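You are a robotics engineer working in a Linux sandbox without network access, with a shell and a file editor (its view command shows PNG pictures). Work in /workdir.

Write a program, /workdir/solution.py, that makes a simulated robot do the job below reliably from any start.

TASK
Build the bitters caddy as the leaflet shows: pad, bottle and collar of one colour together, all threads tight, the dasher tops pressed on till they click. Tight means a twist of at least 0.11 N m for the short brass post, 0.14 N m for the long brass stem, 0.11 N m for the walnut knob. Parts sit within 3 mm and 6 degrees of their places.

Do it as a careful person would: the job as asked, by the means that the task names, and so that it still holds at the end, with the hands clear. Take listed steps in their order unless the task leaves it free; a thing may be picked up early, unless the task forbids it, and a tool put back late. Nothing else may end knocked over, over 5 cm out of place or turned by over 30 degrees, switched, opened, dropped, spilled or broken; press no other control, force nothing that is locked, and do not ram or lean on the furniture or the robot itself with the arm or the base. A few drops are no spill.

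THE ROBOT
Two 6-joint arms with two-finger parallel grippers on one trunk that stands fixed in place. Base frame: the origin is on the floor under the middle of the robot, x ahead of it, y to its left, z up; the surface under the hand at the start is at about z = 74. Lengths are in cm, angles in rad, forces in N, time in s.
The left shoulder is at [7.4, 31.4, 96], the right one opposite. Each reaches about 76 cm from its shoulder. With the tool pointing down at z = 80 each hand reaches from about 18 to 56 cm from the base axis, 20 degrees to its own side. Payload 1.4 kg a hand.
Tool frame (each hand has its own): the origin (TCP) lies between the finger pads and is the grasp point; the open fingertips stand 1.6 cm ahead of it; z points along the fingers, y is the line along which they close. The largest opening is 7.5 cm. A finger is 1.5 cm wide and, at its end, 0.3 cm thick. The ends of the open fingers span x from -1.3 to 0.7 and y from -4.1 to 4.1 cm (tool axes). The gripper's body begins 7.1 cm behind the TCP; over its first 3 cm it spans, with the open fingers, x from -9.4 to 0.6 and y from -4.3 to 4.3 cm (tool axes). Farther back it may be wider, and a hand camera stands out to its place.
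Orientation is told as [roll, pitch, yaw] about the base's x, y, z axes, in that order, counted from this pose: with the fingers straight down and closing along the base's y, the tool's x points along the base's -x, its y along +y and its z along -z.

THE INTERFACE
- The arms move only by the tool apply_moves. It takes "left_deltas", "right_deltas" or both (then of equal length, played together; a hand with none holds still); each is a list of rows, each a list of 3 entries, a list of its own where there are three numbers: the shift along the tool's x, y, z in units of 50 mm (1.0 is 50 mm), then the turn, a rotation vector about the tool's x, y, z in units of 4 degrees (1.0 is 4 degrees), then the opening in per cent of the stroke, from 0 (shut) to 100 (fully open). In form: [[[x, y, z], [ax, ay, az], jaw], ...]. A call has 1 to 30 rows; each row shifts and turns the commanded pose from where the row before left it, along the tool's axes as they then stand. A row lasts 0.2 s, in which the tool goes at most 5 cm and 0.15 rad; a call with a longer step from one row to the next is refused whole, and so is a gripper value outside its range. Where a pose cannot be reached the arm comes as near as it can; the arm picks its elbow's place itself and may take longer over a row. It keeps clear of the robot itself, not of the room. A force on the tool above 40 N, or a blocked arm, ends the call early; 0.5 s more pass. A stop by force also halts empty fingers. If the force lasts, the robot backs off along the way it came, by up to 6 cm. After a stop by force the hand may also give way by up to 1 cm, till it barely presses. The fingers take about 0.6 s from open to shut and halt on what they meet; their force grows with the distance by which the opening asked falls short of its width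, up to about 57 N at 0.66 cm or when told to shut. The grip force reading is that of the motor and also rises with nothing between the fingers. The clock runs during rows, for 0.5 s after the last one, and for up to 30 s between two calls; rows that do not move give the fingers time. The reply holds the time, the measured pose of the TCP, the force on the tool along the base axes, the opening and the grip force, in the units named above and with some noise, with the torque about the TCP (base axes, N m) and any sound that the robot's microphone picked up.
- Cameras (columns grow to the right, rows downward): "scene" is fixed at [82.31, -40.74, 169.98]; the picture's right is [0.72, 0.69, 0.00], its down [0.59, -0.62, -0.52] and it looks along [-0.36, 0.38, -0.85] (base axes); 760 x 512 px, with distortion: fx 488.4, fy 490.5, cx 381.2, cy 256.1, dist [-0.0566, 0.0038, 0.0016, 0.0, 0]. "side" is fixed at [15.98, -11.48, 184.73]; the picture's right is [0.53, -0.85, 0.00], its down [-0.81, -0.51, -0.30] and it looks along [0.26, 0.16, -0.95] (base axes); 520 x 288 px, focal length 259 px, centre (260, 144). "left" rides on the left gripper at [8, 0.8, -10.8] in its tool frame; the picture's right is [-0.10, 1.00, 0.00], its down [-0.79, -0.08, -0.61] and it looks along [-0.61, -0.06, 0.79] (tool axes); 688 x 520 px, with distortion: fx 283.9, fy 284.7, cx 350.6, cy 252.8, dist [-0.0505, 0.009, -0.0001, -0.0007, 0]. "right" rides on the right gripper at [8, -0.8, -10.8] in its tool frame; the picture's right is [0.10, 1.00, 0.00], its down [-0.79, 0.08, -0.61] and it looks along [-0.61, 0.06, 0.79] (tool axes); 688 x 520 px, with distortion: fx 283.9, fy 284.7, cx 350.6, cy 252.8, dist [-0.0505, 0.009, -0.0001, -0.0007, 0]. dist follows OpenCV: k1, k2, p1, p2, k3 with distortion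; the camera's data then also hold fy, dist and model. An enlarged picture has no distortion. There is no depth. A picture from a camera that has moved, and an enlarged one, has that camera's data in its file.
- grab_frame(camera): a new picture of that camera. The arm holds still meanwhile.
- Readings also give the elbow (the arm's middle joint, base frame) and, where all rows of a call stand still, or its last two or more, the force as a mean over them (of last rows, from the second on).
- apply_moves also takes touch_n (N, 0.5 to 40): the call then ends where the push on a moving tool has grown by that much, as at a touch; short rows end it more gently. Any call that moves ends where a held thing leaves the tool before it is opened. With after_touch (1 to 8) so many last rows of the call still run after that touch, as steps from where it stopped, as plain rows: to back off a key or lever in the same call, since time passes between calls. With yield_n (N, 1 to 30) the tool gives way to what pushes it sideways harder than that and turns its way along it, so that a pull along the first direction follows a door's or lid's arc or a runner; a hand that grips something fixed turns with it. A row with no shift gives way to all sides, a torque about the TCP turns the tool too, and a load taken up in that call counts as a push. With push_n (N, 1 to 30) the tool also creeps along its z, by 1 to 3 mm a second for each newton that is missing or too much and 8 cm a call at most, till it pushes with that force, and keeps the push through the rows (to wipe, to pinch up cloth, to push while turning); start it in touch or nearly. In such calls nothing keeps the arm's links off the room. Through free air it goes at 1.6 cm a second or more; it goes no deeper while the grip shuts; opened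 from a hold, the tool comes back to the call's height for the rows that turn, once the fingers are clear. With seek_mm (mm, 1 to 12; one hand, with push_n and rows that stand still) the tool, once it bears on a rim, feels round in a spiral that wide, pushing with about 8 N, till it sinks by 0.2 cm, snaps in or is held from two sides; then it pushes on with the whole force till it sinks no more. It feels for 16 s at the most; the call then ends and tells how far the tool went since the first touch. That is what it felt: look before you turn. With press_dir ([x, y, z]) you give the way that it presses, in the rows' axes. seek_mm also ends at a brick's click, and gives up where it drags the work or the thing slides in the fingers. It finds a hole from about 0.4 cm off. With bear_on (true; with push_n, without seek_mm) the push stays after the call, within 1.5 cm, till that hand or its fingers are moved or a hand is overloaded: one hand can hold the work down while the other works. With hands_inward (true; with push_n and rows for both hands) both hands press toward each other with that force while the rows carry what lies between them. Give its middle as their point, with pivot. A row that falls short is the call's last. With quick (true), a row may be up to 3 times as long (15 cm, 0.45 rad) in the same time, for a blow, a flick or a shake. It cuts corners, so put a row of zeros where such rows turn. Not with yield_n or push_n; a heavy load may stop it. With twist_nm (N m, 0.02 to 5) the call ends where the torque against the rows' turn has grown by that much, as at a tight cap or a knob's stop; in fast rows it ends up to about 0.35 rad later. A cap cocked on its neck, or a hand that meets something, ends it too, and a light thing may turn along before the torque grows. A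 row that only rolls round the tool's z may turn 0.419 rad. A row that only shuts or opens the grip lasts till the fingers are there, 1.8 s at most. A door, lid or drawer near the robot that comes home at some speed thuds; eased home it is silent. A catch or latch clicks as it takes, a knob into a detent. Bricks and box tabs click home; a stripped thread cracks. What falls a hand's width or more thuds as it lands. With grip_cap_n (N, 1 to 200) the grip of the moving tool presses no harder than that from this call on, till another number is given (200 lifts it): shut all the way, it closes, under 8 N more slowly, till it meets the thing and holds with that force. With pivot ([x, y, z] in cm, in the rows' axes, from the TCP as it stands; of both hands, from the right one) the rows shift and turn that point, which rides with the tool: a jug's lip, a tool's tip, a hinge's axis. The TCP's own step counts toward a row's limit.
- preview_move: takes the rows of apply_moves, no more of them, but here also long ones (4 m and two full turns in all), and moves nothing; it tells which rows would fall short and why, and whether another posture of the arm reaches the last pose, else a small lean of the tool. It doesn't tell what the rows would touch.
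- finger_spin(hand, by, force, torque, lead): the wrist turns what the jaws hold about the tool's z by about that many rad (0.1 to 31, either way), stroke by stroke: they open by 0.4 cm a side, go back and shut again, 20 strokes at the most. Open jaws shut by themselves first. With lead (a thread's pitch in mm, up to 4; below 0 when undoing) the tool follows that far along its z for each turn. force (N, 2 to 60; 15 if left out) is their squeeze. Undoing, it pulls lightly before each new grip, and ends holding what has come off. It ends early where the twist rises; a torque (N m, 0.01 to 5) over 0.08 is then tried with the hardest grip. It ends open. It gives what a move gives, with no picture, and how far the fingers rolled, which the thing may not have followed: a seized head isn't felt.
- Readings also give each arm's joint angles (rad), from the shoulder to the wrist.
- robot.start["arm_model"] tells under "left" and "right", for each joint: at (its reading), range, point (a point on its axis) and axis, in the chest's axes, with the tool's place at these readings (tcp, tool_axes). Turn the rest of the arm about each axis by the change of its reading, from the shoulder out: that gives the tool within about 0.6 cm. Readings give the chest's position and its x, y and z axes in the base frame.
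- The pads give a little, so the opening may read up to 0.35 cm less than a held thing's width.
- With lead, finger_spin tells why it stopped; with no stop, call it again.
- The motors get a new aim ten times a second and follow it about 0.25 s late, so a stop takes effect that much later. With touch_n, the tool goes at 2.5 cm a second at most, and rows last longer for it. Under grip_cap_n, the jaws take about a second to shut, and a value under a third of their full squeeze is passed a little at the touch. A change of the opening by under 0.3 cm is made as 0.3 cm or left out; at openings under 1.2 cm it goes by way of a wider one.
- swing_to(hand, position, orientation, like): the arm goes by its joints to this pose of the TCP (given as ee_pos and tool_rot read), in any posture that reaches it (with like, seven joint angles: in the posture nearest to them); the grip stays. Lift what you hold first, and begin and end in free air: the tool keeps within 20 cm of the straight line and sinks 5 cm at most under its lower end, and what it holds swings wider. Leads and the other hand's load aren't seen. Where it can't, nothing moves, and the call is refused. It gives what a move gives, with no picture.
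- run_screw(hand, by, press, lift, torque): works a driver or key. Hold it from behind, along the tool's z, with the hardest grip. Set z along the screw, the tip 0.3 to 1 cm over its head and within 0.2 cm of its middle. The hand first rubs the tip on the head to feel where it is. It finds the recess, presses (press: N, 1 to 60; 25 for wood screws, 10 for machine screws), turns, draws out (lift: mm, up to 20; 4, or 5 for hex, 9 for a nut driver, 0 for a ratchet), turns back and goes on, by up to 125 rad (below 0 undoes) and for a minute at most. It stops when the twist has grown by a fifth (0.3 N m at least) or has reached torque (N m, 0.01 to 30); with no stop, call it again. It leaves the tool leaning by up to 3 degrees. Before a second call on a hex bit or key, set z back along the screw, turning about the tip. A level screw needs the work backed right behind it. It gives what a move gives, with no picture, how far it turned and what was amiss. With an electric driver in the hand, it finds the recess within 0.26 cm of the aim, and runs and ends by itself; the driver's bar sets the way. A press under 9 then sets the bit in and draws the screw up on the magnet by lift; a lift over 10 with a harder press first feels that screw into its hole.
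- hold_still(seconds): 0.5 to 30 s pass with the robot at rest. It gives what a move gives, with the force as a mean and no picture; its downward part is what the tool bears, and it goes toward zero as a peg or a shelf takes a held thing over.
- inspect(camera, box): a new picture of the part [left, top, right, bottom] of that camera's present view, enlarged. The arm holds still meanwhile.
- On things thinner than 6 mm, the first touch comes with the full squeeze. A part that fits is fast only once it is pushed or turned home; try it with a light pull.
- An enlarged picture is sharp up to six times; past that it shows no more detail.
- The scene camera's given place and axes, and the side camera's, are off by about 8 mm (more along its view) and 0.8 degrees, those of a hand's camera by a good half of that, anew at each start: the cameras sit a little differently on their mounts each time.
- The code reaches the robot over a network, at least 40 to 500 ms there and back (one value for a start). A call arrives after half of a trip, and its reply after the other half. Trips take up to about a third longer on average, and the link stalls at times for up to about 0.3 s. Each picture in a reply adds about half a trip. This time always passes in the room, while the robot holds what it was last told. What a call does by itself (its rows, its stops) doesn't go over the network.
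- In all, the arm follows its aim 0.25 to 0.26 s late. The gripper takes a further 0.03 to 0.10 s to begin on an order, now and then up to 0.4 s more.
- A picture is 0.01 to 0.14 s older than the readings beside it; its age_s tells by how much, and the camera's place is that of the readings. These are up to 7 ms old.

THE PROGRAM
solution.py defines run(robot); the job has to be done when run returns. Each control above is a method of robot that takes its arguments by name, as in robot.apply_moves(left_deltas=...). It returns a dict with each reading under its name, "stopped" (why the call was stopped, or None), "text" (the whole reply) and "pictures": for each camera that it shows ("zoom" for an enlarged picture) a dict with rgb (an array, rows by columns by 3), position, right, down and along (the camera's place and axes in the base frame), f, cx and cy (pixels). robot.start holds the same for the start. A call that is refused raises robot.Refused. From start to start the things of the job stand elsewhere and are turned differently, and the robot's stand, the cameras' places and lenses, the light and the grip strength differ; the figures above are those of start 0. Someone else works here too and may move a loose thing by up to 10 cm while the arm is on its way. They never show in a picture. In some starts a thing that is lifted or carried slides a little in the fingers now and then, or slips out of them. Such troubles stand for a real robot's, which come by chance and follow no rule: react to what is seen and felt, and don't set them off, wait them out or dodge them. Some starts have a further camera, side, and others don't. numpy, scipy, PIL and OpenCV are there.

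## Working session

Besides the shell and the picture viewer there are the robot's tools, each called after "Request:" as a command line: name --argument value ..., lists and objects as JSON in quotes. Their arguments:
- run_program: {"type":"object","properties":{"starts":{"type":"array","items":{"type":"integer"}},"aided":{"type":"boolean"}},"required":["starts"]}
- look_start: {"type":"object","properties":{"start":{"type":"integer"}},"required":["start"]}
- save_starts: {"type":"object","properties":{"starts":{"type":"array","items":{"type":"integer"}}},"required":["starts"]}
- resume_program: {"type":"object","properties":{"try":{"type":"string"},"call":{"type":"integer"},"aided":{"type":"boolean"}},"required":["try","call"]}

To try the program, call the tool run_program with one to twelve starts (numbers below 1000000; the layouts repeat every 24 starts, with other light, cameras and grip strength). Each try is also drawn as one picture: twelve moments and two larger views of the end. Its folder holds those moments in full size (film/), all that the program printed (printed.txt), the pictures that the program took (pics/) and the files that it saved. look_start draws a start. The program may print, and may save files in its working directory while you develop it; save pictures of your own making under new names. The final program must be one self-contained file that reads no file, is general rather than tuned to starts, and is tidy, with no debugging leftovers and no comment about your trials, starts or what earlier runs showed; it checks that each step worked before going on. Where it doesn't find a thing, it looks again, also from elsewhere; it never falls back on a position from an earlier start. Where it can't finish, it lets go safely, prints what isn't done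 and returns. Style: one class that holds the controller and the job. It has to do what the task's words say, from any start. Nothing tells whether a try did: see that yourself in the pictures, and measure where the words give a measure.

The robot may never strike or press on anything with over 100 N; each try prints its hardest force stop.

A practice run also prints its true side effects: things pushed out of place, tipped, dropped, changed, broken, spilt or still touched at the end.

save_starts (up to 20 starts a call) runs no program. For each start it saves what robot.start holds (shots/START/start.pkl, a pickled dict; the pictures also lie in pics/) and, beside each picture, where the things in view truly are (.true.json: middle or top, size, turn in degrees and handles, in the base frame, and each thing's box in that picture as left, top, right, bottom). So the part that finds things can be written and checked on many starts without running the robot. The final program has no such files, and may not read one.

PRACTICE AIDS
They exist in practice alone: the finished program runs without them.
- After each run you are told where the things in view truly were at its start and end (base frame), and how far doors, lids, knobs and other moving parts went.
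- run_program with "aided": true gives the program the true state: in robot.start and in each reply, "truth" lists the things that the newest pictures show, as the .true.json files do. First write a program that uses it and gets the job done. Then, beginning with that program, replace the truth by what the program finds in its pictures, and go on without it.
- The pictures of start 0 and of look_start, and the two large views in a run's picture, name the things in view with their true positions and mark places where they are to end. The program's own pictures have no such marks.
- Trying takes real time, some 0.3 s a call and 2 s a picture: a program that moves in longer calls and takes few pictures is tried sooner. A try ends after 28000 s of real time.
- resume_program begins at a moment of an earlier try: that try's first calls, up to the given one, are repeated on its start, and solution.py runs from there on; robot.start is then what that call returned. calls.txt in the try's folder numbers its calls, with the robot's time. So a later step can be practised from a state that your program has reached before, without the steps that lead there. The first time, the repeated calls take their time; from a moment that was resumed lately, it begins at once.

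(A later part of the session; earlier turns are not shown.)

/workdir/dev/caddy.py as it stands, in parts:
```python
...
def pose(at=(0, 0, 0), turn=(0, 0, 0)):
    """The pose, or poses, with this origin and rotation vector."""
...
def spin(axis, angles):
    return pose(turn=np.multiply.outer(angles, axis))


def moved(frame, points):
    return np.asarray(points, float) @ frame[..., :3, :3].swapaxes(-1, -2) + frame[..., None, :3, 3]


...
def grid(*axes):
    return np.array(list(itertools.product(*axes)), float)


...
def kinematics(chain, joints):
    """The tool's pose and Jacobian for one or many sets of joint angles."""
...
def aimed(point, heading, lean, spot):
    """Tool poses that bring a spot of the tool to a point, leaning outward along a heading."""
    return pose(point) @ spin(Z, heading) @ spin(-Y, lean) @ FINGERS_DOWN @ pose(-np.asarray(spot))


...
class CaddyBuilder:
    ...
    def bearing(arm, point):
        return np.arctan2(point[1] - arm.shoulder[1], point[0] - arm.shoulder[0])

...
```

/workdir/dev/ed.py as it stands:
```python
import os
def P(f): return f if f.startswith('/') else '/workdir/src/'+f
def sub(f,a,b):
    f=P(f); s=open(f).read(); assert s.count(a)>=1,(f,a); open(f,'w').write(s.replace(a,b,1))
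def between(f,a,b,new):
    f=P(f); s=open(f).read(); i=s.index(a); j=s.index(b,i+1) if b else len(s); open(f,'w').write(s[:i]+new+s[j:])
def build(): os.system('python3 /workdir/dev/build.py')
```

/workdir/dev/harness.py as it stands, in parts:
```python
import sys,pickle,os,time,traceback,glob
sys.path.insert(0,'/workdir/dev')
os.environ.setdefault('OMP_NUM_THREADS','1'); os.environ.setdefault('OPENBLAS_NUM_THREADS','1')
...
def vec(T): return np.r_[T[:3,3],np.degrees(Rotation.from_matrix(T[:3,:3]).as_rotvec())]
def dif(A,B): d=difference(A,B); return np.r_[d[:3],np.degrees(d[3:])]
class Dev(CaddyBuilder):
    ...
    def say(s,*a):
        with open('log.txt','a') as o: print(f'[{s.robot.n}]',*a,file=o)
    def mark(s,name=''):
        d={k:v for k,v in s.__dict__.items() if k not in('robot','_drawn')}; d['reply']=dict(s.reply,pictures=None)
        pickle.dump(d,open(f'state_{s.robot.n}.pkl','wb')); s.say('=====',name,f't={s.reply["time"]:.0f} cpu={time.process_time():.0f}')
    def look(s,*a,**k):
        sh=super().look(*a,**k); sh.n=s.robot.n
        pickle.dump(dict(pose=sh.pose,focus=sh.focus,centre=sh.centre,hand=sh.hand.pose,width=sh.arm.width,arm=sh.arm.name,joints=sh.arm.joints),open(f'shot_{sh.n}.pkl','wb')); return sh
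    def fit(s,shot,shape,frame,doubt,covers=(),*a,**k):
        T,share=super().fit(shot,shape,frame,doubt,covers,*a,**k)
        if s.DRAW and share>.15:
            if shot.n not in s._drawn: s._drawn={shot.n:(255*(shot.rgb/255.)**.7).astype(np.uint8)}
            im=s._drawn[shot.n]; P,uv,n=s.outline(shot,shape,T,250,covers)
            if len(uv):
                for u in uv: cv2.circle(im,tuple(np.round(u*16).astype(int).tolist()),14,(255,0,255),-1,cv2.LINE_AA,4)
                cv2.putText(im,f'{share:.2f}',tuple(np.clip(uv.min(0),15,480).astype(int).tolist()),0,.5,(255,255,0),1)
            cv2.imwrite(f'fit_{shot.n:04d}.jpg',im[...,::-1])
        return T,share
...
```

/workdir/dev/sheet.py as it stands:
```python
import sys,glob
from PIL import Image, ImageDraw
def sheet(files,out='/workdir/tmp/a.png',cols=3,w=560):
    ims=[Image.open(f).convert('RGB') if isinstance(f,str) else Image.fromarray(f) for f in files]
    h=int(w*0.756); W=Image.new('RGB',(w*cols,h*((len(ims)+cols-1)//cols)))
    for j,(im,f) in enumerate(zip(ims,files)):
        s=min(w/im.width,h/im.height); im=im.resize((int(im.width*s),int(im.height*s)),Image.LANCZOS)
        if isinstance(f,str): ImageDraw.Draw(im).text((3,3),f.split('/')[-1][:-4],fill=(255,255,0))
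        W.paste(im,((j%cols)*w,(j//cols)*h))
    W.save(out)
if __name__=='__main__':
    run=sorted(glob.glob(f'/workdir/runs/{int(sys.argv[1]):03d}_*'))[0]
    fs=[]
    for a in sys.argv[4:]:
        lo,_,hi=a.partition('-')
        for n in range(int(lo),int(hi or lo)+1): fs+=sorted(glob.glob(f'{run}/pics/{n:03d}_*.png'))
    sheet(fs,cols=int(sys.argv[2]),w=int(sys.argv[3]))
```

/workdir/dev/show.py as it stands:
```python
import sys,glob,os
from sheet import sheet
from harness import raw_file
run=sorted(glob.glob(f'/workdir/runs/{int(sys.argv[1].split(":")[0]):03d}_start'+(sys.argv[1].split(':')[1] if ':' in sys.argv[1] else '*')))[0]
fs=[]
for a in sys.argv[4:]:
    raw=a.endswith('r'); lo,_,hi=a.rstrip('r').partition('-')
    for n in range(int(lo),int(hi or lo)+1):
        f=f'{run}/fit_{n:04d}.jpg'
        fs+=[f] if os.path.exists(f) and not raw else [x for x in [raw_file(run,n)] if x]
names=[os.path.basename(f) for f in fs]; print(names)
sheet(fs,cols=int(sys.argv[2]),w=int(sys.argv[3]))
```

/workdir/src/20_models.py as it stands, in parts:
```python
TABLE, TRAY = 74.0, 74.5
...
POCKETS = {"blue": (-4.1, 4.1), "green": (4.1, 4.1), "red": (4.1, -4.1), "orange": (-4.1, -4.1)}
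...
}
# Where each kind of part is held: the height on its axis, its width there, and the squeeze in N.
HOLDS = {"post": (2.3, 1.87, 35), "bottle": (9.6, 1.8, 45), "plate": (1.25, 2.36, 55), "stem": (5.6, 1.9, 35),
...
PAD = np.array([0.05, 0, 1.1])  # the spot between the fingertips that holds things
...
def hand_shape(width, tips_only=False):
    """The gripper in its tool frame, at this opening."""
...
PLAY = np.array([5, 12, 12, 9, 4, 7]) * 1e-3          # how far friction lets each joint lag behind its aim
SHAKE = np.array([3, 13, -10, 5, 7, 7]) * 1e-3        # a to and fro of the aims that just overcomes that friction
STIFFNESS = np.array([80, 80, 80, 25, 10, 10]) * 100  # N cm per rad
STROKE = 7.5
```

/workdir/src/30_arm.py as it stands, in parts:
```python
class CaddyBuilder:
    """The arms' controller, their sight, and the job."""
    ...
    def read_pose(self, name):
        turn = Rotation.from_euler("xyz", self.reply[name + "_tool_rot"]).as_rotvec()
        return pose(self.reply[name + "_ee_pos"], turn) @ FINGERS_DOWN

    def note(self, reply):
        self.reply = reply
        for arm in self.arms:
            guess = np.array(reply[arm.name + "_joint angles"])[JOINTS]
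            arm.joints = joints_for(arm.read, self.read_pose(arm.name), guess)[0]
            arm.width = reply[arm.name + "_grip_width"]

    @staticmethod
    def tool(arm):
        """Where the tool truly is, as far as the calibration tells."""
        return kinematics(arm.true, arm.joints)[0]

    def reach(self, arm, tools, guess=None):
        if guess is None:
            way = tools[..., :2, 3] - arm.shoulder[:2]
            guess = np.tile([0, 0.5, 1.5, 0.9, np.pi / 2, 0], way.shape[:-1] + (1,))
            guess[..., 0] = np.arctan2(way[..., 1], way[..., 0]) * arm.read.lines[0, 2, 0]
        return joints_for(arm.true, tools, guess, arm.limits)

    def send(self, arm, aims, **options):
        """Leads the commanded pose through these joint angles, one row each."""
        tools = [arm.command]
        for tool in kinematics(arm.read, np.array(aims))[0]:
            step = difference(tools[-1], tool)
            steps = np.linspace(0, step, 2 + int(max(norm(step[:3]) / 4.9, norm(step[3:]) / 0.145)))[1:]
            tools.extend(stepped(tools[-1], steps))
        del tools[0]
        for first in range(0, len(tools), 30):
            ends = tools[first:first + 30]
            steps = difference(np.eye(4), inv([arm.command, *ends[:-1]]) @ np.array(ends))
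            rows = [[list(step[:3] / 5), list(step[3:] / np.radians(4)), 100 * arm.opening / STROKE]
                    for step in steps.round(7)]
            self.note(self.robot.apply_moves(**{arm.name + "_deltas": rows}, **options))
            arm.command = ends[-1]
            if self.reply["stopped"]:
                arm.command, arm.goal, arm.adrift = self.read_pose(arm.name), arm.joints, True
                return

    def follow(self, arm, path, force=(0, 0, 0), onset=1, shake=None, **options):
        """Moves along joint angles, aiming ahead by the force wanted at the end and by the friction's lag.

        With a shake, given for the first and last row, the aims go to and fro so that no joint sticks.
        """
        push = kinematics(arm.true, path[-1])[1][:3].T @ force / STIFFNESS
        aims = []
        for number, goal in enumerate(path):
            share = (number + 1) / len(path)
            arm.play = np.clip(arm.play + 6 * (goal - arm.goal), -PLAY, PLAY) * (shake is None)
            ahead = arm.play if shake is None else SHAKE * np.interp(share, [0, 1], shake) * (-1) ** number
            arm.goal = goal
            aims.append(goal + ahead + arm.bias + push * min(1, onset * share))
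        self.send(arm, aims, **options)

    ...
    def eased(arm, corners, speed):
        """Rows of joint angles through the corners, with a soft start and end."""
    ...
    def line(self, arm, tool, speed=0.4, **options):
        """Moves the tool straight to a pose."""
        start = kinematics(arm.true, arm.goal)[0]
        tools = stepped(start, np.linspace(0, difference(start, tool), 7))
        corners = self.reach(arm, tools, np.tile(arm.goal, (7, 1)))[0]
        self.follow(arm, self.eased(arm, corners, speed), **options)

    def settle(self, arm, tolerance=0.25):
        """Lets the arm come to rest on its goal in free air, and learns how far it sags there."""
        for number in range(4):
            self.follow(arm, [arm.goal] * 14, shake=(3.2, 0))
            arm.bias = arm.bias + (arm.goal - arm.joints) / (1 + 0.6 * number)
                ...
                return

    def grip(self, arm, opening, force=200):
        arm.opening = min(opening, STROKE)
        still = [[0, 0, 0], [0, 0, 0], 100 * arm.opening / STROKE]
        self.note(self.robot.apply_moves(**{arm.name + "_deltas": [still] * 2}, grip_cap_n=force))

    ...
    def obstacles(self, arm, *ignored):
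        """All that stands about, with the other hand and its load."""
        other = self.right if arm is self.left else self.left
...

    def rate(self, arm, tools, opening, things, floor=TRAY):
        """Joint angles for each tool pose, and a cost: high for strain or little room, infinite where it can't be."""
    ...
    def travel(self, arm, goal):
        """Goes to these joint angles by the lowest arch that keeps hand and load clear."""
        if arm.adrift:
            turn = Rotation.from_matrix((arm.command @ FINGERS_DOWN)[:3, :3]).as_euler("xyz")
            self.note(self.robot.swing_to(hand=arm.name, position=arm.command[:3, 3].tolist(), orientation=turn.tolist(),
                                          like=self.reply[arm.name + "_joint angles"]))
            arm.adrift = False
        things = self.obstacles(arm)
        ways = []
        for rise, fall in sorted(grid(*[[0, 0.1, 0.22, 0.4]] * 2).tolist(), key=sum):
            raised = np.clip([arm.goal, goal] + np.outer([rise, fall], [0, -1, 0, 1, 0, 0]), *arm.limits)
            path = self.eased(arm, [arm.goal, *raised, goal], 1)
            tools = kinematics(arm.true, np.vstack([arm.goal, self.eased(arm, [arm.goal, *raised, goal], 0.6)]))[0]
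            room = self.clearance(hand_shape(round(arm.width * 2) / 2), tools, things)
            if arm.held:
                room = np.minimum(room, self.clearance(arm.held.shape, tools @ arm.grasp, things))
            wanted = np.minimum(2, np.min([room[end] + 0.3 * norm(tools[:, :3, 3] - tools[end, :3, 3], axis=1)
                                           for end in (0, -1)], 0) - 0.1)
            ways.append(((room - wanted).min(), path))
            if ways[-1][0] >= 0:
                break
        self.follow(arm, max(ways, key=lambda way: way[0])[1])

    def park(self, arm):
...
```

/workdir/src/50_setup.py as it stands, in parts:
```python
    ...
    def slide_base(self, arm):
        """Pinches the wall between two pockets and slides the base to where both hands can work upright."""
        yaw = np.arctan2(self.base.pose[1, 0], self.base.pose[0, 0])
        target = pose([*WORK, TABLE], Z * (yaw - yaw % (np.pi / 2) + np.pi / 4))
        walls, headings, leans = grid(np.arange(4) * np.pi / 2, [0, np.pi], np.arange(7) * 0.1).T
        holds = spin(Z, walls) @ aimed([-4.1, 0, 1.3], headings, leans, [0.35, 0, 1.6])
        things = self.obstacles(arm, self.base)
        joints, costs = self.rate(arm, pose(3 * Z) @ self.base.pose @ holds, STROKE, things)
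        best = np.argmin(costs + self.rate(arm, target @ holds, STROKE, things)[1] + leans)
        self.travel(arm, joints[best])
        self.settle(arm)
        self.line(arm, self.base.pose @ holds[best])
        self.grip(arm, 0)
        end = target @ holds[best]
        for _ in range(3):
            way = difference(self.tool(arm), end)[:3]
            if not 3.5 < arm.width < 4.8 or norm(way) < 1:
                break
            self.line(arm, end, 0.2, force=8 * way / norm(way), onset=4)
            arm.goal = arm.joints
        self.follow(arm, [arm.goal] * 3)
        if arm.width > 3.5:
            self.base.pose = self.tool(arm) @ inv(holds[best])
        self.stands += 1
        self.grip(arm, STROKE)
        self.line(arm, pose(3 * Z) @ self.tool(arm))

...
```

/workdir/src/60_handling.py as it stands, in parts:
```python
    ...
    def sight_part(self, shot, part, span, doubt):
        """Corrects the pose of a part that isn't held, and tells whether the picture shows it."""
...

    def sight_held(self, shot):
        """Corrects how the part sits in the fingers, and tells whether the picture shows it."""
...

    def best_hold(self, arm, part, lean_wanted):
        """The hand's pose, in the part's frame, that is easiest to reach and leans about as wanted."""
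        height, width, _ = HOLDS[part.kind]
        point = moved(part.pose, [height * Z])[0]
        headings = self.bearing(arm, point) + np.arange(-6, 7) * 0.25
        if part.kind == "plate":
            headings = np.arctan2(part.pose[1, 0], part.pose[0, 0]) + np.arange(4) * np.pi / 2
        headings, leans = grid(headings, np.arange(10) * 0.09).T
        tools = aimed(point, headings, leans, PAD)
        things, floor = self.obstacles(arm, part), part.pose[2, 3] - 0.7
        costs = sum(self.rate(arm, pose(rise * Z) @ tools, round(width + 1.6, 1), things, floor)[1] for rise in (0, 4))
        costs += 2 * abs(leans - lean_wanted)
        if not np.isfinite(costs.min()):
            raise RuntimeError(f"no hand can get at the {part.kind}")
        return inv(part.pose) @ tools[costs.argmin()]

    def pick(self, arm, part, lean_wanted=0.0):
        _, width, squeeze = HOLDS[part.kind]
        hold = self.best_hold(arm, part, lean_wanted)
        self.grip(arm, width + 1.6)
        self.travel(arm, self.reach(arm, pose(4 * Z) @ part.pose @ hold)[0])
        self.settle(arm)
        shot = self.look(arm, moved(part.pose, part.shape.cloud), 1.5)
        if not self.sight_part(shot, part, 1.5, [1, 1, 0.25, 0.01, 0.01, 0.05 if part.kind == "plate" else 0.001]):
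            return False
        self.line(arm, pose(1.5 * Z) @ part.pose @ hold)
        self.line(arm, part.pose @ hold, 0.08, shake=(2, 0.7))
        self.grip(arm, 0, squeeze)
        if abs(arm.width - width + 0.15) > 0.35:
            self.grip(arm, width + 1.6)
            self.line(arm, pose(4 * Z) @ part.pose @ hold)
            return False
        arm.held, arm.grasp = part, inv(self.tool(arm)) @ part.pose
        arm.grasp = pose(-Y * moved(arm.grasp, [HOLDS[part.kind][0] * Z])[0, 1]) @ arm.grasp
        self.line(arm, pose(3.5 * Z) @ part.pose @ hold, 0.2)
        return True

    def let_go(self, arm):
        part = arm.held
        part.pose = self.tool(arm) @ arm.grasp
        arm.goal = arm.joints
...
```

```bash
cd /workdir; cat > tmp/e.py <<'E'
import sys; sys.path.insert(0,'/workdir/dev')
from ed import *
between('30_arm.py','    def follow(','    @staticmethod\n    def eased','''    def follow(self, arm, path, force=(0, 0, 0), shake=None):
        """Moves along joint angles, aiming ahead by the friction's lag and by the force wanted (one, or one a row).

        With a shake, given for the first and last row, the aims go to and fro so that no joint sticks.
        """
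        pushes = np.broadcast_to(force, (len(path), 3))[:, None] @ kinematics(arm.true, np.array(path))[1][:, :3]
        aims = []
        for number, (goal, push) in enumerate(zip(path, pushes[:, 0] / STIFFNESS)):
            arm.play = np.clip(arm.play + 6 * (goal - arm.goal), -PLAY, PLAY) * (shake is None)
            ahead = arm.play if shake is None else SHAKE * np.interp(number + 1, [0, len(path)], shake) * (-1) ** number
            arm.goal = goal
            aims.append(goal + ahead + arm.bias + push)
        self.send(arm, aims)

''')
sub('30_arm.py','def send(self, arm, aims, **options)','def send(self, arm, aims)')
sub('30_arm.py','rows}, **options))','rows}))')
sub('50_setup.py',', onset=4','')
between('30_arm.py','        if arm.adrift:','        things = self.obstacles(arm)\n        ways','''        if arm.adrift:
            self.anchor(arm)
''')
sub('30_arm.py','    def grip(','''    def anchor(self, arm):
        """Sets the commanded pose anew, in free air, since grips and stops shift it by an unknown amount."""
        self.note(self.robot.swing_to(hand=arm.name, position=self.reply[arm.name + "_ee_pos"],
                                      orientation=self.reply[arm.name + "_tool_rot"],
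                                      like=self.reply[arm.name + "_joint angles"]))

    def grip(''')
between('30_arm.py','    def anchor(','    def grip(','''    def anchor(self, arm):
        """Sets the commanded pose anew, in free air, since grips and stops shift it by an unknown amount."""
        arm.command, arm.goal, arm.bias, arm.adrift = self.read_pose(arm.name), arm.joints, np.zeros(6), False
        at, turn, joints = (self.reply[arm.name + key] for key in ("_ee_pos", "_tool_rot", "_joint angles"))
        self.note(self.robot.swing_to(hand=arm.name, position=at, orientation=turn, like=joints))

''')
sub('30_arm.py','''        arm.opening = min(opening, STROKE)
''','''        arm.adrift |= arm.opening == 0
        arm.opening = min(opening, STROKE)
''')
between('20_models.py','# Where each kind','PAD =','''# For each kind of part: the height on its axis where it is held, its width there, the squeeze in N, and how far
# above its seat it is when it meets its host, and when it has slipped on.
KINDS = {kind: Record(hold=hold, width=width, squeeze=squeeze, meets=meets, rests=rests)
         for kind, (hold, width, squeeze, meets, rests) in {
             "post": (2.3, 1.87, 35, 0.8, 0.37), "bottle": (9.6, 1.8, 50, 0.78, 0), "plate": (1.25, 2.36, 60, 2.6, 0),
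             "stem": (5.6, 1.9, 45, 0.8, 0.37), "collar": (0.8, 3.28, 25, 2.4, 0), "dasher": (0.95, 2.5, 200, 1.18, 0.5),
             "knob": (1.2, 3.2, 30, 0.8, 0.37)}.items()}
''')
between('60_handling.py','    def best_hold(',None,'''    def best_hold(self, arm, part, lean_wanted):
        """The hand's pose, in the part's frame, that is easiest to reach and leans about as wanted."""
        kind = KINDS[part.kind]
        point = moved(part.pose, [kind.hold * Z])[0]
        headings = self.bearing(arm, point) + np.arange(-6, 7) * 0.25
        if part.kind == "plate":
            headings = np.arctan2(part.pose[1, 0], part.pose[0, 0]) + np.arange(4) * np.pi / 2
        headings, leans = grid(headings, np.arange(10) * 0.09).T
        tools = aimed(point, headings, leans, PAD)
        things, floor = self.obstacles(arm, part), part.pose[2, 3] - 0.7
        costs = sum(self.rate(arm, pose(rise * Z) @ tools, round(kind.width + 1.6, 1), things, floor)[1] for rise in (0, 4))
        costs += 2 * abs(leans - lean_wanted)
        if not np.isfinite(costs.min()):
            raise RuntimeError(f"no hand can get at the {part.kind}")
        return inv(part.pose) @ tools[costs.argmin()]

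    def pick(self, arm, part, lean_wanted=0.0):
        kind = KINDS[part.kind]
        hold = self.best_hold(arm, part, lean_wanted)
        self.grip(arm, kind.width + 1.6)
        self.travel(arm, self.reach(arm, pose(4 * Z) @ part.pose @ hold)[0])
        self.settle(arm)
        shot = self.look(arm, moved(part.pose, part.shape.cloud), 1.5)
        if not self.sight_part(shot, part, 1.5, [1, 1, 0.25, 0.01, 0.01, 0.05 if part.kind == "plate" else 0.001]):
            return False
        self.line(arm, pose(2 * Z) @ part.pose @ hold)
        self.line(arm, part.pose @ hold, 0.15)
        self.settle(arm, 0.15)
        self.grip(arm, 0, kind.squeeze)
        if abs(arm.width - kind.width + 0.1) > 0.3:
            self.grip(arm, kind.width + 1.6)
            self.line(arm, pose(4 * Z) @ part.pose @ hold)
            return False
        arm.held, arm.grasp = part, inv(self.tool(arm)) @ part.pose
        arm.grasp = pose(-Y * moved(arm.grasp, [kind.hold * Z])[0, 1]) @ arm.grasp
        self.line(arm, pose(4.5 * Z) @ part.pose @ hold, 0.2)
        return True

    def let_go(self, arm, rise=4):
        part = arm.held
        part.pose = self.tool(arm) @ arm.grasp
        arm.goal = arm.joints
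        self.follow(arm, [arm.goal] * 8, -Z, shake=(2, 0))
        self.grip(arm, arm.width + 1.2)
        arm.held = None
        self.line(arm, pose(rise * Z) @ self.tool(arm), 0.2)

    def easiest_turn(self, arm, target):
        """The turn about the target's axis at which the hand best brings its part there."""
        turns = spin(Z, np.arange(4) * np.pi / 2 if arm.held.kind == "plate" else np.arange(24) * np.pi / 12)
        things, opening = self.obstacles(arm), round(arm.width + 1.2, 1)
        costs = sum(self.rate(arm, pose(rise * Z) @ target @ turns @ inv(arm.grasp), opening, things, TABLE)[1]
                    for rise in (0, 3))
        if not np.isfinite(costs.min()):
            raise RuntimeError(f"there is no room to set the {arm.held.kind} down")
        return turns[costs.argmin()]

    def mate(self, arm, host, seat):
        """Slips the held part onto its host, wiggling it where it bears on a rim. The seat is in the host's frame."""
        part, kind = arm.held, KINDS[arm.held.kind]
        seat = seat @ self.easiest_turn(arm, host.pose @ seat)

        def above(height):
            return host.pose @ seat @ pose(height * Z) @ inv(arm.grasp)

        def height():
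            return (inv(host.pose @ seat) @ self.tool(arm) @ arm.grasp)[2, 3]

        if part.kind == "plate":
            self.travel(arm, self.reach(arm, above(9))[0])
            self.settle(arm)
            self.sight_held(self.look(arm, moved(self.tool(arm) @ arm.grasp, part.shape.cloud), 0.5))
            self.line(arm, above(8))
        else:
            self.travel(arm, self.reach(arm, above(kind.meets + 2.5))[0])
        for _ in range(3):
            self.line(arm, above(kind.meets + 1.5), 0.2)
            self.settle(arm, 0.15)
            shown = np.vstack([moved(self.tool(arm) @ arm.grasp, part.shape.cloud), moved(host.pose @ seat, [0 * Z])])
            shot = self.look(arm, shown, 3 if host is self.base else 1)
            self.sight_held(shot)
            self.sight_part(shot, host, 0.5, [0.3, 0.3, 0.12, 0.006, 0.006, 0.02])
            self.line(arm, above(kind.meets + 0.4), 0.1)
            self.settle(arm, 0.08)
            self.line(arm, above(kind.meets - 0.35), 0.05)
            for sideways in (0, 0.6, 1.1, 1.6, 2.2):
                angles = np.arange(14) * np.pi / 6
                self.follow(arm, [arm.goal] * 14, np.c_[sideways * np.cos(angles), sideways * np.sin(angles), [-2.5] * 14],
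                            shake=(2, 1.5))
                self.tell("wiggle", sideways, height(), inv(host.pose @ seat) @ self.tool(arm) @ arm.grasp)
                if height() < kind.meets - 0.25:
                    break
            else:
                continue
            self.line(arm, above(kind.rests), 0.1, force=-1.5 * Z, shake=(1.5, 1.5))
            self.follow(arm, [arm.goal] * 10, -3 * Z, shake=(2, 0.5))
            self.tell("down", 0, height(), inv(host.pose @ seat) @ self.tool(arm) @ arm.grasp)
            if height() < kind.rests + 0.22:
                return
        raise RuntimeError(f"the {part.kind} doesn't go on")

    def twist(self, arm, axis, angle):
        """Turns the tool about an upright axis, clockwise for a positive angle and following the thread."""
        start = kinematics(arm.true, arm.goal)[0]
        angles = np.linspace(0, -angle, 13)
        tools = pose(axis + np.outer(angles, Z) * PITCH / (2 * np.pi)) @ spin(Z, angles) @ pose(-axis) @ start
        self.follow(arm, self.eased(arm, self.reach(arm, tools)[0], 1), -1.5 * Z * (angle > 0))
        return self.reply[arm.name + "_moment"][2]

    def screw(self, arm):
        """Starts the held part on its thread, then turns it home with an upright hand till the fingers slip."""
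        part, kind = arm.held, KINDS[arm.held.kind]
        self.twist(arm, (self.tool(arm) @ arm.grasp)[:3, 3], 0.9)
        self.let_go(arm)
        point = moved(part.pose, [kind.hold * Z])[0]
        start = aimed(point, self.bearing(arm, point) + 1.6, 0, PAD)
        self.travel(arm, self.reach(arm, pose(4 * Z) @ start)[0])
        self.settle(arm)
        self.sight_part(self.look(arm, moved(part.pose, part.shape.cloud), 1), part, 0.5, [0.2, 0.2, 0.1, 0.02, 0.02, 0.001])
        point = moved(part.pose, [kind.hold * Z])[0]
        start = aimed(point, self.bearing(arm, point) + 1.6, 0, PAD)
        for stroke in range(12):
            self.line(arm, pose(-Z * min(kind.rests, 0.06 * stroke)) @ start, 0.3)
            self.settle(arm)
            self.grip(arm, 0, kind.tighten)
            twists = [self.twist(arm, point, 1.6) for _ in range(2)]
            self.tell("stroke", stroke, twists, arm.width)
            self.follow(arm, [arm.goal] * 2)
            self.grip(arm, kind.width + 1.2)
            if min(twists) > 0.22:
                break
            self.twist(arm, point, -3.2)
        self.line(arm, pose(5 * Z) @ self.tool(arm), 0.3)
''')
sub('20_models.py','PAD =','PITCH = 0.125\nfor _k, _f in (("post", 200), ("stem", 200), ("knob", 35)): KINDS[_k].tighten = _f\nPAD =')
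open('/workdir/dev/harness.py','a').write('''
def _fmt(a):
    if isinstance(a,np.ndarray) and a.shape==(4,4): return vec(a).round(2)
    if isinstance(a,(float,np.floating)): return round(float(a),2)
    return a
Dev.tell=lambda s,*a: s.say(*map(_fmt,a))
def _sp(s,shot,part,*a,**k):
    T=part.pose; r=CaddyBuilder.sight_part(s,shot,part,*a,**k); s.say('  saw',part.kind,r,round(s._share,2),dif(T,part.pose).round(2)); return r
def _sh(s,shot):
    T=shot.arm.grasp; r=CaddyBuilder.sight_held(s,shot); s.say('  held',r,round(s._share,2),dif(T,shot.arm.grasp).round(2)); return r
Dev.sight_part=_sp; Dev.sight_held=_sh
''')
sub('/workdir/dev/harness.py',"        if s.DRAW and share","        s._share=share\n        if s.DRAW and share")
build()
E
python3 tmp/e.py; cat > solution.py <<'E'
import sys; sys.path.insert(0,'/workdir/dev')
from harness import *
def run(robot):
    d=Dev(robot,(17,58)); d.VS=1
    get=lambda k,c=None:[p for p in d.parts if p.kind==k and p.colour==c and not p.placed][0]
    arm=d.right; p=get('post'); assert d.pick(arm,p); d.mate(arm,d.base,pose(2*Z)); d.mark('post mated'); d.screw(arm); p.placed=True; d.park(arm); d.mark('post')
    arm=d.left
    for c in POCKETS:
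        p=get('bottle',c); assert d.pick(arm,p); d.say('grasp',vec(arm.grasp)); d.mate(arm,d.base,pose([*POCKETS[c],1.22])); d.let_go(arm); p.placed=True; d.mark(c)
    d.park(arm); arm=d.right; p=get('plate'); assert d.pick(arm,p,.3); d.mark('plate held'); d.mate(arm,d.base,pose(5.6*Z)); d.mark('plate mated')
    d.look(arm,moved(d.tool(arm),hand_shape(2.3).cloud[:1]*0),20)
E
```

```text
(no output)
```

Request:
resume_program --try "017_start10" --call 58

```text
start 10: the program ran to its end; ended at 812 s after 247 calls; force stops 0; side effects: bc gallery is still touched; picture: runs/021_start10/film.png
truly, at the start (base frame, cm): marble caddy base middle [45.3, 10.0, 75.4], turned -147.0 degrees; walnut gallery plate middle [58.3, -26.1, 75.4], turned -90.0 degrees; orange bitters bottle middle [61.3, 38.3, 79.9], turned -90.0 degrees; orange neck collar middle [50.6, 44.4, 75.0], turned 18.0 degrees; red bitters bottle middle [61.3, 50.7, 79.9], turned -90.0 degrees; red neck collar middle [52.8, 32.1, 75.0], turned -90.0 degrees; green bitters bottle middle [61.3, 32.1, 79.9], turned -90.0 degrees; green neck collar middle [52.8, 50.7, 75.0], turned -90.0 degrees; blue bitters bottle middle [61.3, 44.5, 79.9], turned -90.0 degrees; blue neck collar middle [52.8, 38.3, 75.0], turned -90.0 degrees; short brass post middle [56.8, -38.1, 77.6], turned -90.0 degrees; long brass stem middle [62.3, -38.1, 78.4], turned -90.0 degrees; walnut knob middle [46.3, -38.6, 75.8], turned -90.0 degrees; steel dasher top middle [45.3, 44.5, 76.0], turned -90.0 degrees; steel dasher top middle [45.3, 35.2, 76.0], turned -90.0 degrees; steel dasher top middle [44.9, -28.4, 76.0], turned -116.0 degrees
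truly, at the end (base frame, cm): marble caddy base middle [31.3, 0.6, 75.4], turned -134.0 degrees; walnut gallery plate middle [31.3, 0.6, 80.5], turned -44.0 degrees; orange bitters bottle middle [31.2, 6.4, 80.6], turned -133.0 degrees; orange neck collar middle [50.6, 44.4, 75.0], turned 18.0 degrees; red bitters bottle middle [25.5, 0.5, 80.6], turned -163.0 degrees; red neck collar middle [52.8, 32.1, 75.0], turned -90.0 degrees; green bitters bottle middle [31.5, -5.1, 80.6], turned -148.0 degrees; green neck collar middle [52.8, 50.7, 75.0], turned -90.0 degrees; blue bitters bottle middle [37.1, 0.8, 80.6], turned -148.0 degrees; blue neck collar middle [52.8, 38.3, 75.0], turned -90.0 degrees; short brass post middle [31.3, 0.6, 79.1], turned -29.0 degrees; long brass stem middle [62.3, -38.1, 78.4], turned -90.0 degrees; walnut knob middle [46.3, -38.6, 75.8], turned -90.0 degrees; steel dasher top middle [45.3, 44.5, 76.0], turned -90.0 degrees; steel dasher top middle [45.3, 35.2, 76.0], turned -90.0 degrees; steel dasher top middle [44.9, -28.4, 76.0], turned -116.0 degrees
```

```bash
cd /workdir; cat runs/021_*/log.txt; cat runs/021_*/printed.txt
```

```text
[62] settle [-0.9  1.3 -2.4] -> [-2.3  0.1  0.3] 2 bias [-1. -2. -3.  1. -2.  0.]
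[63]   saw post True 0.74 [ 0.69 -0.09 -0.21 -0.35  0.31 -0.  ]
[66] settle [ 0.1 -1.4 -1.1] -> [ 0.5 -0.6  0.6] 1 bias [-1. -2. -7.  3. -0.  2.]
[73] settle [0.3 2.  1. ] -> [-0.5  0.4 -0.7] 3 bias [ 2. -6. -7. -0. -0.  1.]
[74]   held True 0.71 [-0.04  0.04  0.07 -0.05  0.34  0.  ]
[74]   saw base True 0.94 [-0.06  0.08  0.03  0.11 -0.08 -0.14]
[79] settle [ 1.8  0.2 -0.3] -> [ 0.1  0.8 -1.1] 4 bias [ -1.  -3. -13.   2.  -1.   1.]
[81] wiggle 0 0.31 [ 0.05  0.14  0.31  0.41 -0.04  0.11]
[83] down 0 0.28 [ 0.09  0.13  0.28  0.41 -0.03 -0.18]
[83] ===== post mated t=192 cpu=1
[91] settle [-0.4 -4.4 -2.6] -> [0.5 0.1 1.1] 1 bias [-0. -3.  1. -1.  2.  0.]
[92]   saw post True 0.68 [ 0.   -0.23  0.15  0.09  0.01  0.  ]
[94] settle [ 0.   0.1 -0.6] -> [ 0.5  1.6 -0.4] 1 bias [ 1.  1. -5. -1.  2.  1.]
[97] stroke 0 [0.09, 0.07] 1.79
[103] settle [ 0.6 -1.3  1. ] -> [-0.1 -1.2  0.4] 1 bias [-1. -2. -2.  1. -1. -2.]
[106] stroke 1 [0.09, 0.07] 1.79
[112] settle [ 1.9 -0.1  0.5] -> [-0.8 -0.9 -0.9] 1 bias [-1. -2.  2. -1. -1. -3.]
[115] stroke 2 [0.08, 0.11] 1.79
[121] settle [2.1 1.2 0.6] -> [ 0.5 -0.4 -1.8] 1 bias [-2.  2.  4. -7. -0. -4.]
[124] stroke 3 [0.11, 0.09] 1.79
[130] settle [2.5 1.4 2.3] -> [-0.  -0.5  0.8] 1 bias [-2. -2.  7. -7.  1.  1.]
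[133] stroke 4 [0.12, 0.12] 1.78
[141] settle [2.7 0.9 1.3] -> [-1.1  0.6 -0.8] 3 bias [ -5.   1.   8. -10.  -2.  -1.]
[144] stroke 5 [0.1, 0.38] 1.79
[150] settle [ 1.3 -0.4  3. ] -> [-0.1  0.   0.9] 1 bias [-4. -1.  7. -7. -2. -2.]
[153] stroke 6 [0.36, 0.38] 1.78
[158] ===== post t=421 cpu=2
[162] settle [-1.3 -1.4 -4.4] -> [ 1.4 -0.2  1.1] 2 bias [ 4. -6. -6.  4.  3. -1.]
[163]   saw bottle True 0.47 [ 0.14  1.13 -0.11  1.2   0.45 -0.  ]
[167] settle [-0.2 -0.3 -4.9] -> [-0.7  0.4  0.7] 2 bias [ 3. -2. -7. -1.  4.  0.]
[169] grasp [  5.779   0.      8.785 121.454 -93.428 -39.521]
[173] settle [ 3.7 -1.7  1. ] -> [ 0.9 -0.4 -0. ] 2 bias [  1.  -6.  -7. -13.   1.  -4.]
[174]   held True 0.57 [-0.07 -0.04 -0.    0.08 -0.56 -0.06]
[174]   saw base True 0.98 [ 0.13 -0.12  0.   -0.1  -0.02  0.59]
[179] settle [ 2.  -0.7  1.4] -> [-0.5  0.5 -0.4] 4 bias [  2.  -6.  -6. -15.   2.  -1.]
[181] wiggle 0 0.14 [-0.03 -0.01  0.14  0.14 -0.06 -0.09]
[183] down 0 -0.0 [-0.06  0.02 -0.    0.1   0.12 -0.01]
[186] ===== blue t=497 cpu=3
[192] settle [ 0.6 -3.3 -3.6] -> [-1.7  0.3 -1.5] 3 bias [ 0. -7.  6. -2.  2.  1.]
[193]   saw bottle True 0.5 [ 0.37  0.93 -0.09  0.87 -0.01  0.  ]
[198] settle [ 2.2 -1.8 -1.9] -> [ 1.   0.7 -0.1] 3 bias [ 1. -1. -3. -0. -1.  1.]
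[200] grasp [   5.047   -0.009    9.33   112.011 -107.796  -31.292]
[204] settle [ 4.6 -0.6  3.1] -> [-0.1  0.1 -0.2] 2 bias [ -0.  -5. -12.  -9.  -2.  -1.]
[205]   held True 0.63 [-0.01 -0.05  0.08  0.15 -0.05 -0.08]
[205]   saw base True 0.93 [ 0.04 -0.15  0.06 -0.11 -0.07 -0.08]
[207] settle [ 0.2  1.2 -0. ] -> [-0.1  0.4 -0.2] 1 bias [  0.  -7.  -8. -12.  -0.  -1.]
[209] wiggle 0 0.1 [ 0.01 -0.09  0.1   0.1  -0.2  -0.11]
[211] down 0 0.04 [ 0.04 -0.04  0.04 -0.18 -0.1   0.12]
[214] ===== green t=569 cpu=4
[218] settle [-2.  -1.3 -7.2] -> [ 0.5  1.5 -0.6] 1 bias [-2.  6. -8.  3. -1. -3.]
[219]   saw bottle True 0.45 [ 0.    1.14 -0.04  1.41  0.47  0.  ]
[225] settle [ 0.7 -1.6 -0.1] -> [-0.2  0.1  2.2] 4 bias [-0. -3.  1. -3. -2. -1.]
[227] grasp [  5.585   0.011   8.771 126.866 -87.946 -41.021]
[232] settle [ 3.  -2.5  5.6] -> [-0.1 -1.3  0.1] 3 bias [  3.  -9.  -4. -11.   2.   3.]
[233]   held True 0.59 [-0.1  -0.02 -0.03  0.08 -0.78 -0.05]
[233]   saw base True 0.92 [-0.05 -0.02 -0.01 -0.14  0.04  0.04]
[237] settle [ 0.6 -1.1 -0.1] -> [-0.1  0.5 -0.4] 3 bias [  3.  -9.  -1. -17.   1.   2.]
[239] wiggle 0 0.33 [-0.02 -0.09  0.33  0.3  -0.04 -0.18]
[241] down 0 0.11 [ 0.1   0.04  0.11  0.26 -0.25  0.03]
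[244] ===== red t=652 cpu=4
[249] settle [-4.1 -2.4 -6.2] -> [-0.6 -0.4 -0.3] 2 bias [ 1. -1. -8.  3. -1.  0.]
[250]   saw bottle True 0.53 [ 0.34  1.1  -0.11  1.14 -0.34 -0.  ]
[256] settle [-0.9 -1.  -3.3] -> [0.9 0.5 3.9] 4 bias [  1.   1. -10.   4.   3.  -0.]
[258] grasp [   4.661    0.017    9.091  118.692 -102.353  -32.416]
[262] settle [ 3.4 -0.7  3.3] -> [ 0.5  0.6 -0.9] 2 bias [ -3.   0. -12.  -7.  -0.  -3.]
[263]   held True 0.64 [ 0.   -0.09 -0.08  0.3  -0.02 -0.15]
[263]   saw base True 0.93 [-0.05  0.15 -0.13  0.18  0.03 -0.14]
[268] settle [0.6 0.  2.2] -> [ 1.3 -0.2 -0.8] 4 bias [ -1.  -2. -10.  -8.   0.   1.]
[270] wiggle 0 0.1 [ 0.07 -0.08  0.1   0.07 -0.24 -0.04]
[272] down 0 0.06 [ 0.04 -0.05  0.06  0.06 -0.14 -0.09]
[275] ===== orange t=736 cpu=5
[283] settle [-1.9 -1.3 -1.9] -> [-0.8  0.5 -0.3] 4 bias [-0. -5.  4. -4.  1.  1.]
[284]   saw plate True 0.95 [ 0.73  0.02 -0.15 -0.41  0.03 -0.01]
[287] settle [-0.7 -0.5 -2.1] -> [-0.9  0.4  1.1] 1 bias [ 1. -8.  6.  0.  1. -1.]
[289] ===== plate held t=772 cpu=5
[292] settle [4.7 4.  3.1] -> [ 1.1 -0.5  1.1] 2 bias [ 1. -3. -4. -2.  2.  3.]
[293]   held True 0.88 [-0.02  0.02  0.02  0.03 -0.03  0.11]
[296] settle [-0.9  0.7  0.2] -> [-0.6 -0.1  0.7] 1 bias [ 1. -6. -3.  0. -0.  4.]
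[297]   held True 0.81 [-0.01  0.   -0.    0.   -0.02  0.  ]
[297]   saw base True 0.81 [-0.08  0.11  0.04  0.07 -0.02 -0.51]
[300] settle [1.8 1.3 2.5] -> [ 0.7  0.1 -0.2] 2 bias [ 1. -5. -0. -3. -2.  0.]
[302] wiggle 0 1.7 [ 0.07 -0.07  1.7  -0.04 -0.14  0.19]
[304] down 0 -0.01 [ 0.08 -0.07 -0.01 -0.05  0.07  0.04]
[304] ===== plate mated t=812 cpu=5
```

```bash
cd /workdir/dev; python3 show.py 21 3 600 163 174 263 284 293 297 305; ls ../runs/021_start10/film
```

```text
['fit_0163.jpg', 'fit_0174.jpg', 'fit_0263.jpg', 'fit_0284.jpg', 'fit_0293.jpg', 'fit_0297.jpg', '356_zoom.png']
00_0s.png
01_27s.png
02_69s.png
03_95s.png
04_145s.png
05_182s.png
06_256s.png
07_328s.png
08_461s.png
09_577s.png
10_754s.png
11_812s.png
```

View /workdir/tmp/a.png

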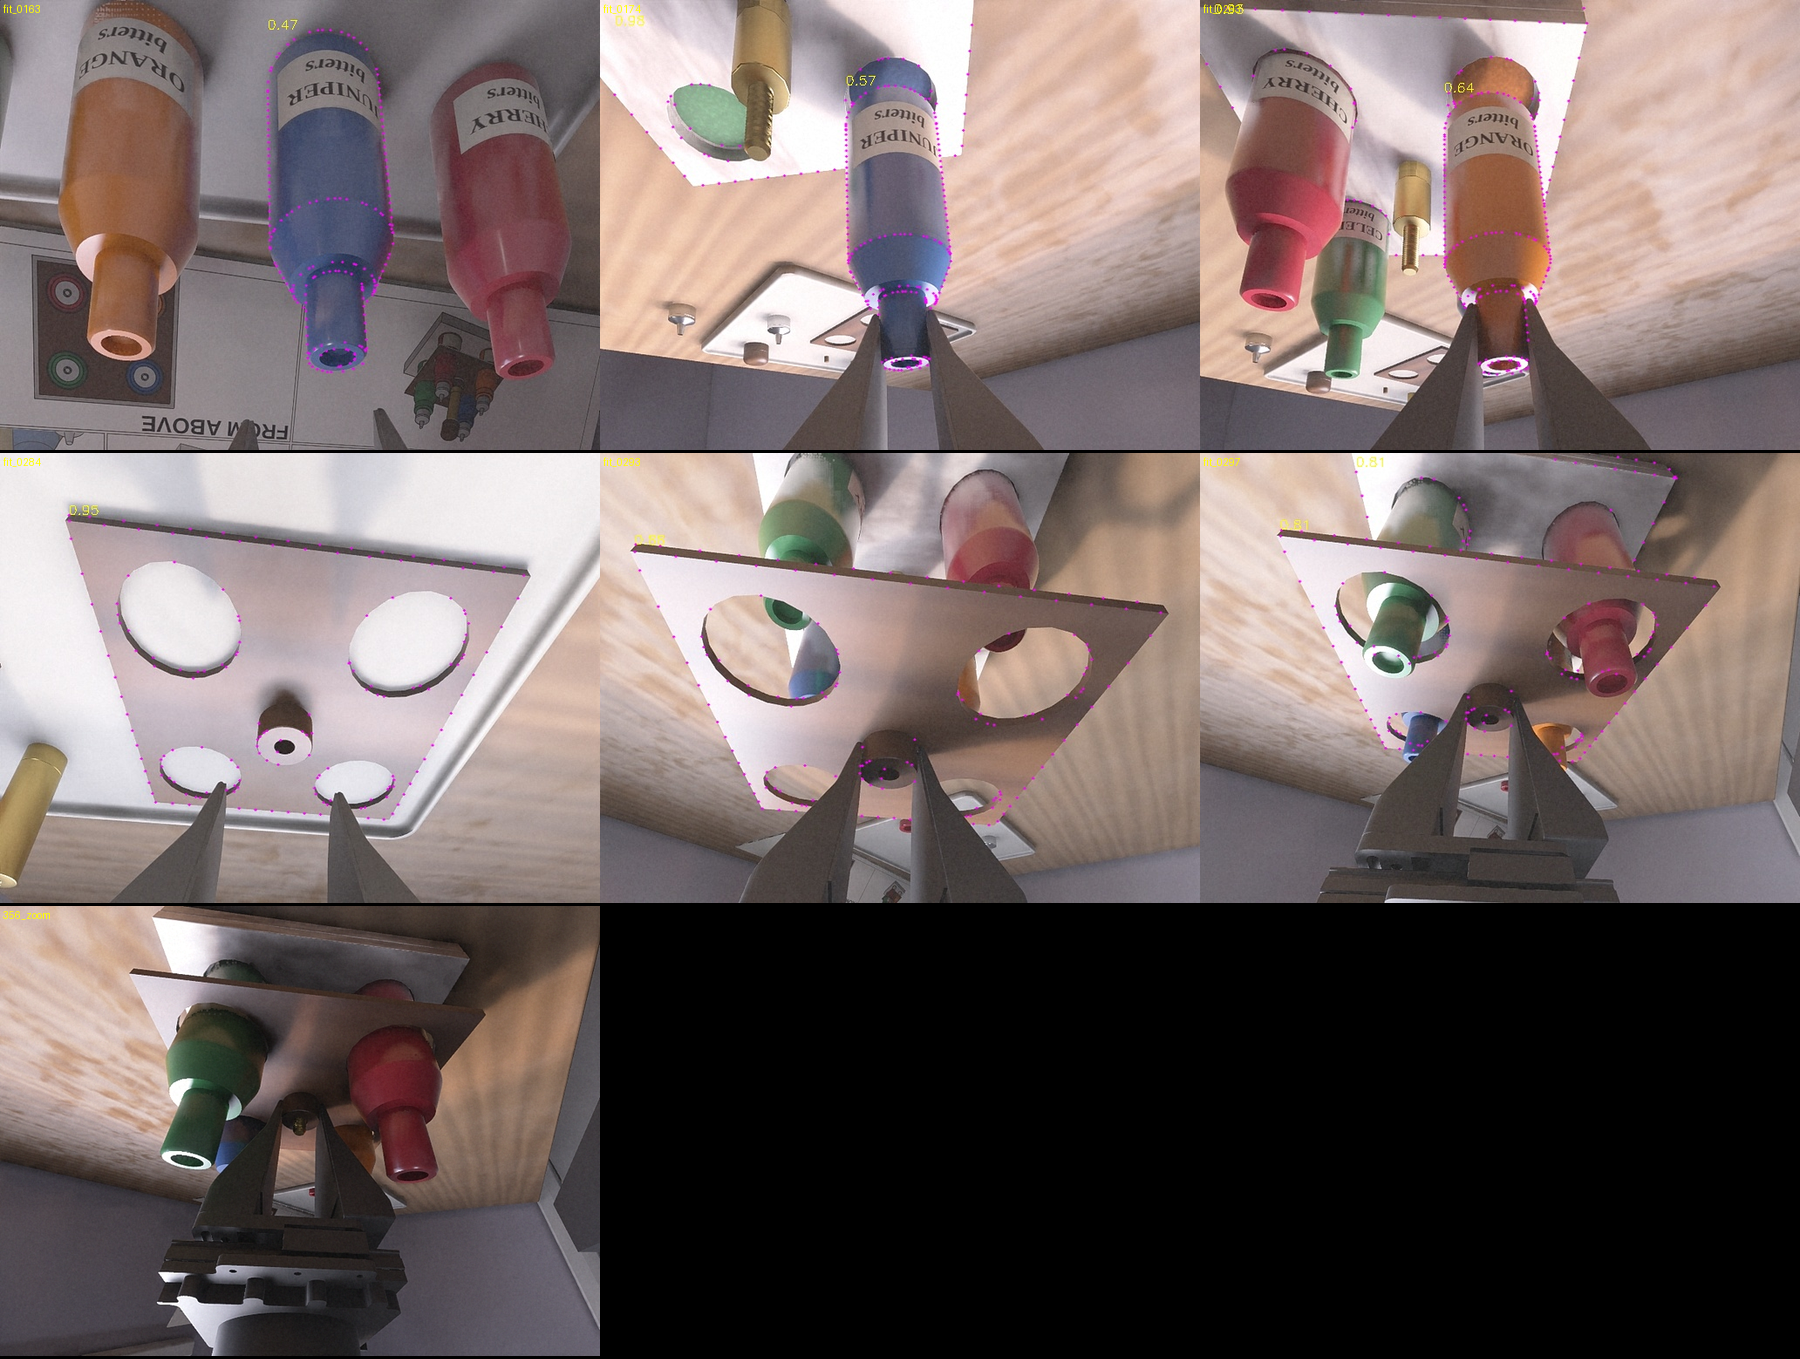

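View /workdir/runs/021_start10/film.png

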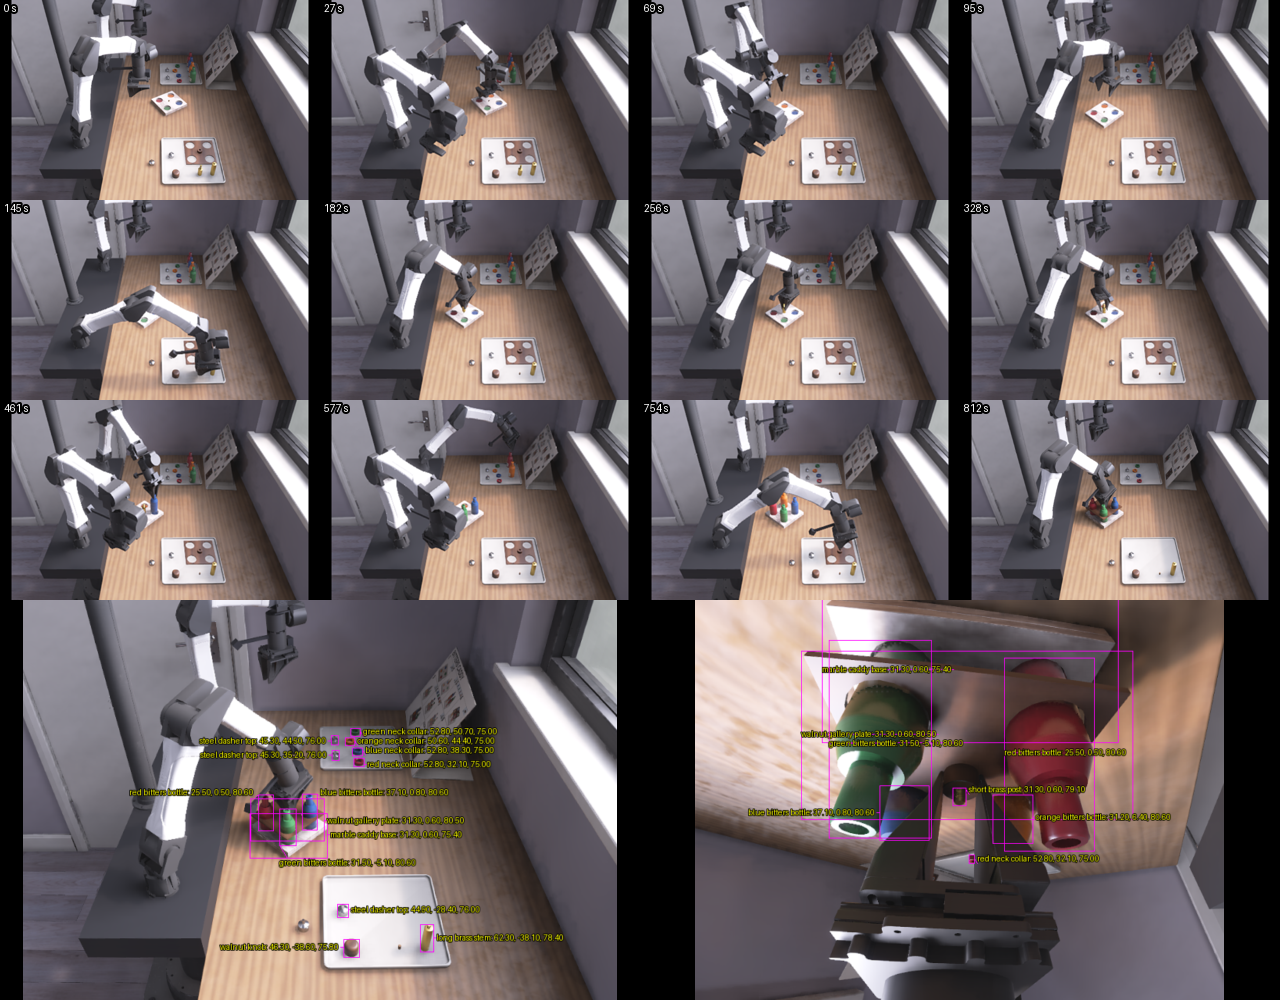

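```bash
cd /workdir; cat > solution.py <<'E'
import sys; sys.path.insert(0,'/workdir/dev')
from harness import *
def run(robot):
    d=Dev(robot,(21,304)); d.VS=0
    get=lambda k,c=None,pl=False:[p for p in d.parts if p.kind==k and p.colour==c and p.placed==pl][0]
    arm=d.right; plate=arm.held; d.let_go(arm,8); plate.placed=True
    p=get('stem'); assert d.pick(arm,p); d.say('grasp',vec(arm.grasp)); d.mate(arm,plate,pose(1.8*Z)); d.mark('stem mated'); d.screw(arm); p.placed=True; d.park(arm); d.mark('stem')
    arm=d.left
    for c in POCKETS:
        p=get('collar',c); assert d.pick(arm,p); d.say('grasp',vec(arm.grasp)); d.mate(arm,get('bottle',c,True),pose(8.4*Z)); d.let_go(arm); p.placed=True; d.mark(c)
    p=[p for p in d.parts if p.kind=='dasher' and p.pose[1,3]>0][0]; host=get('bottle','orange',True)
    assert d.pick(arm,p); d.say('grasp',vec(arm.grasp)); d.mark('dasher held')
    try: d.mate(arm,host,pose(9.62*Z))
    except RuntimeError as e: d.say(e)
    d.mark('dasher mated')
    for F in (4,7,10,14,18,22,26,30):
        d.follow(arm,[arm.goal]*5,-F*Z); d.tell(F,inv(host.pose)@d.tool(arm)@arm.grasp,d.reply['left_mean force'],d.reply['left_grasp_force'])
    d.follow(arm,[arm.goal]*5); d.sight_held(d.look(arm,moved(d.tool(arm)@arm.grasp,p.shape.cloud),2))
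E
```

```text
(no output)
```

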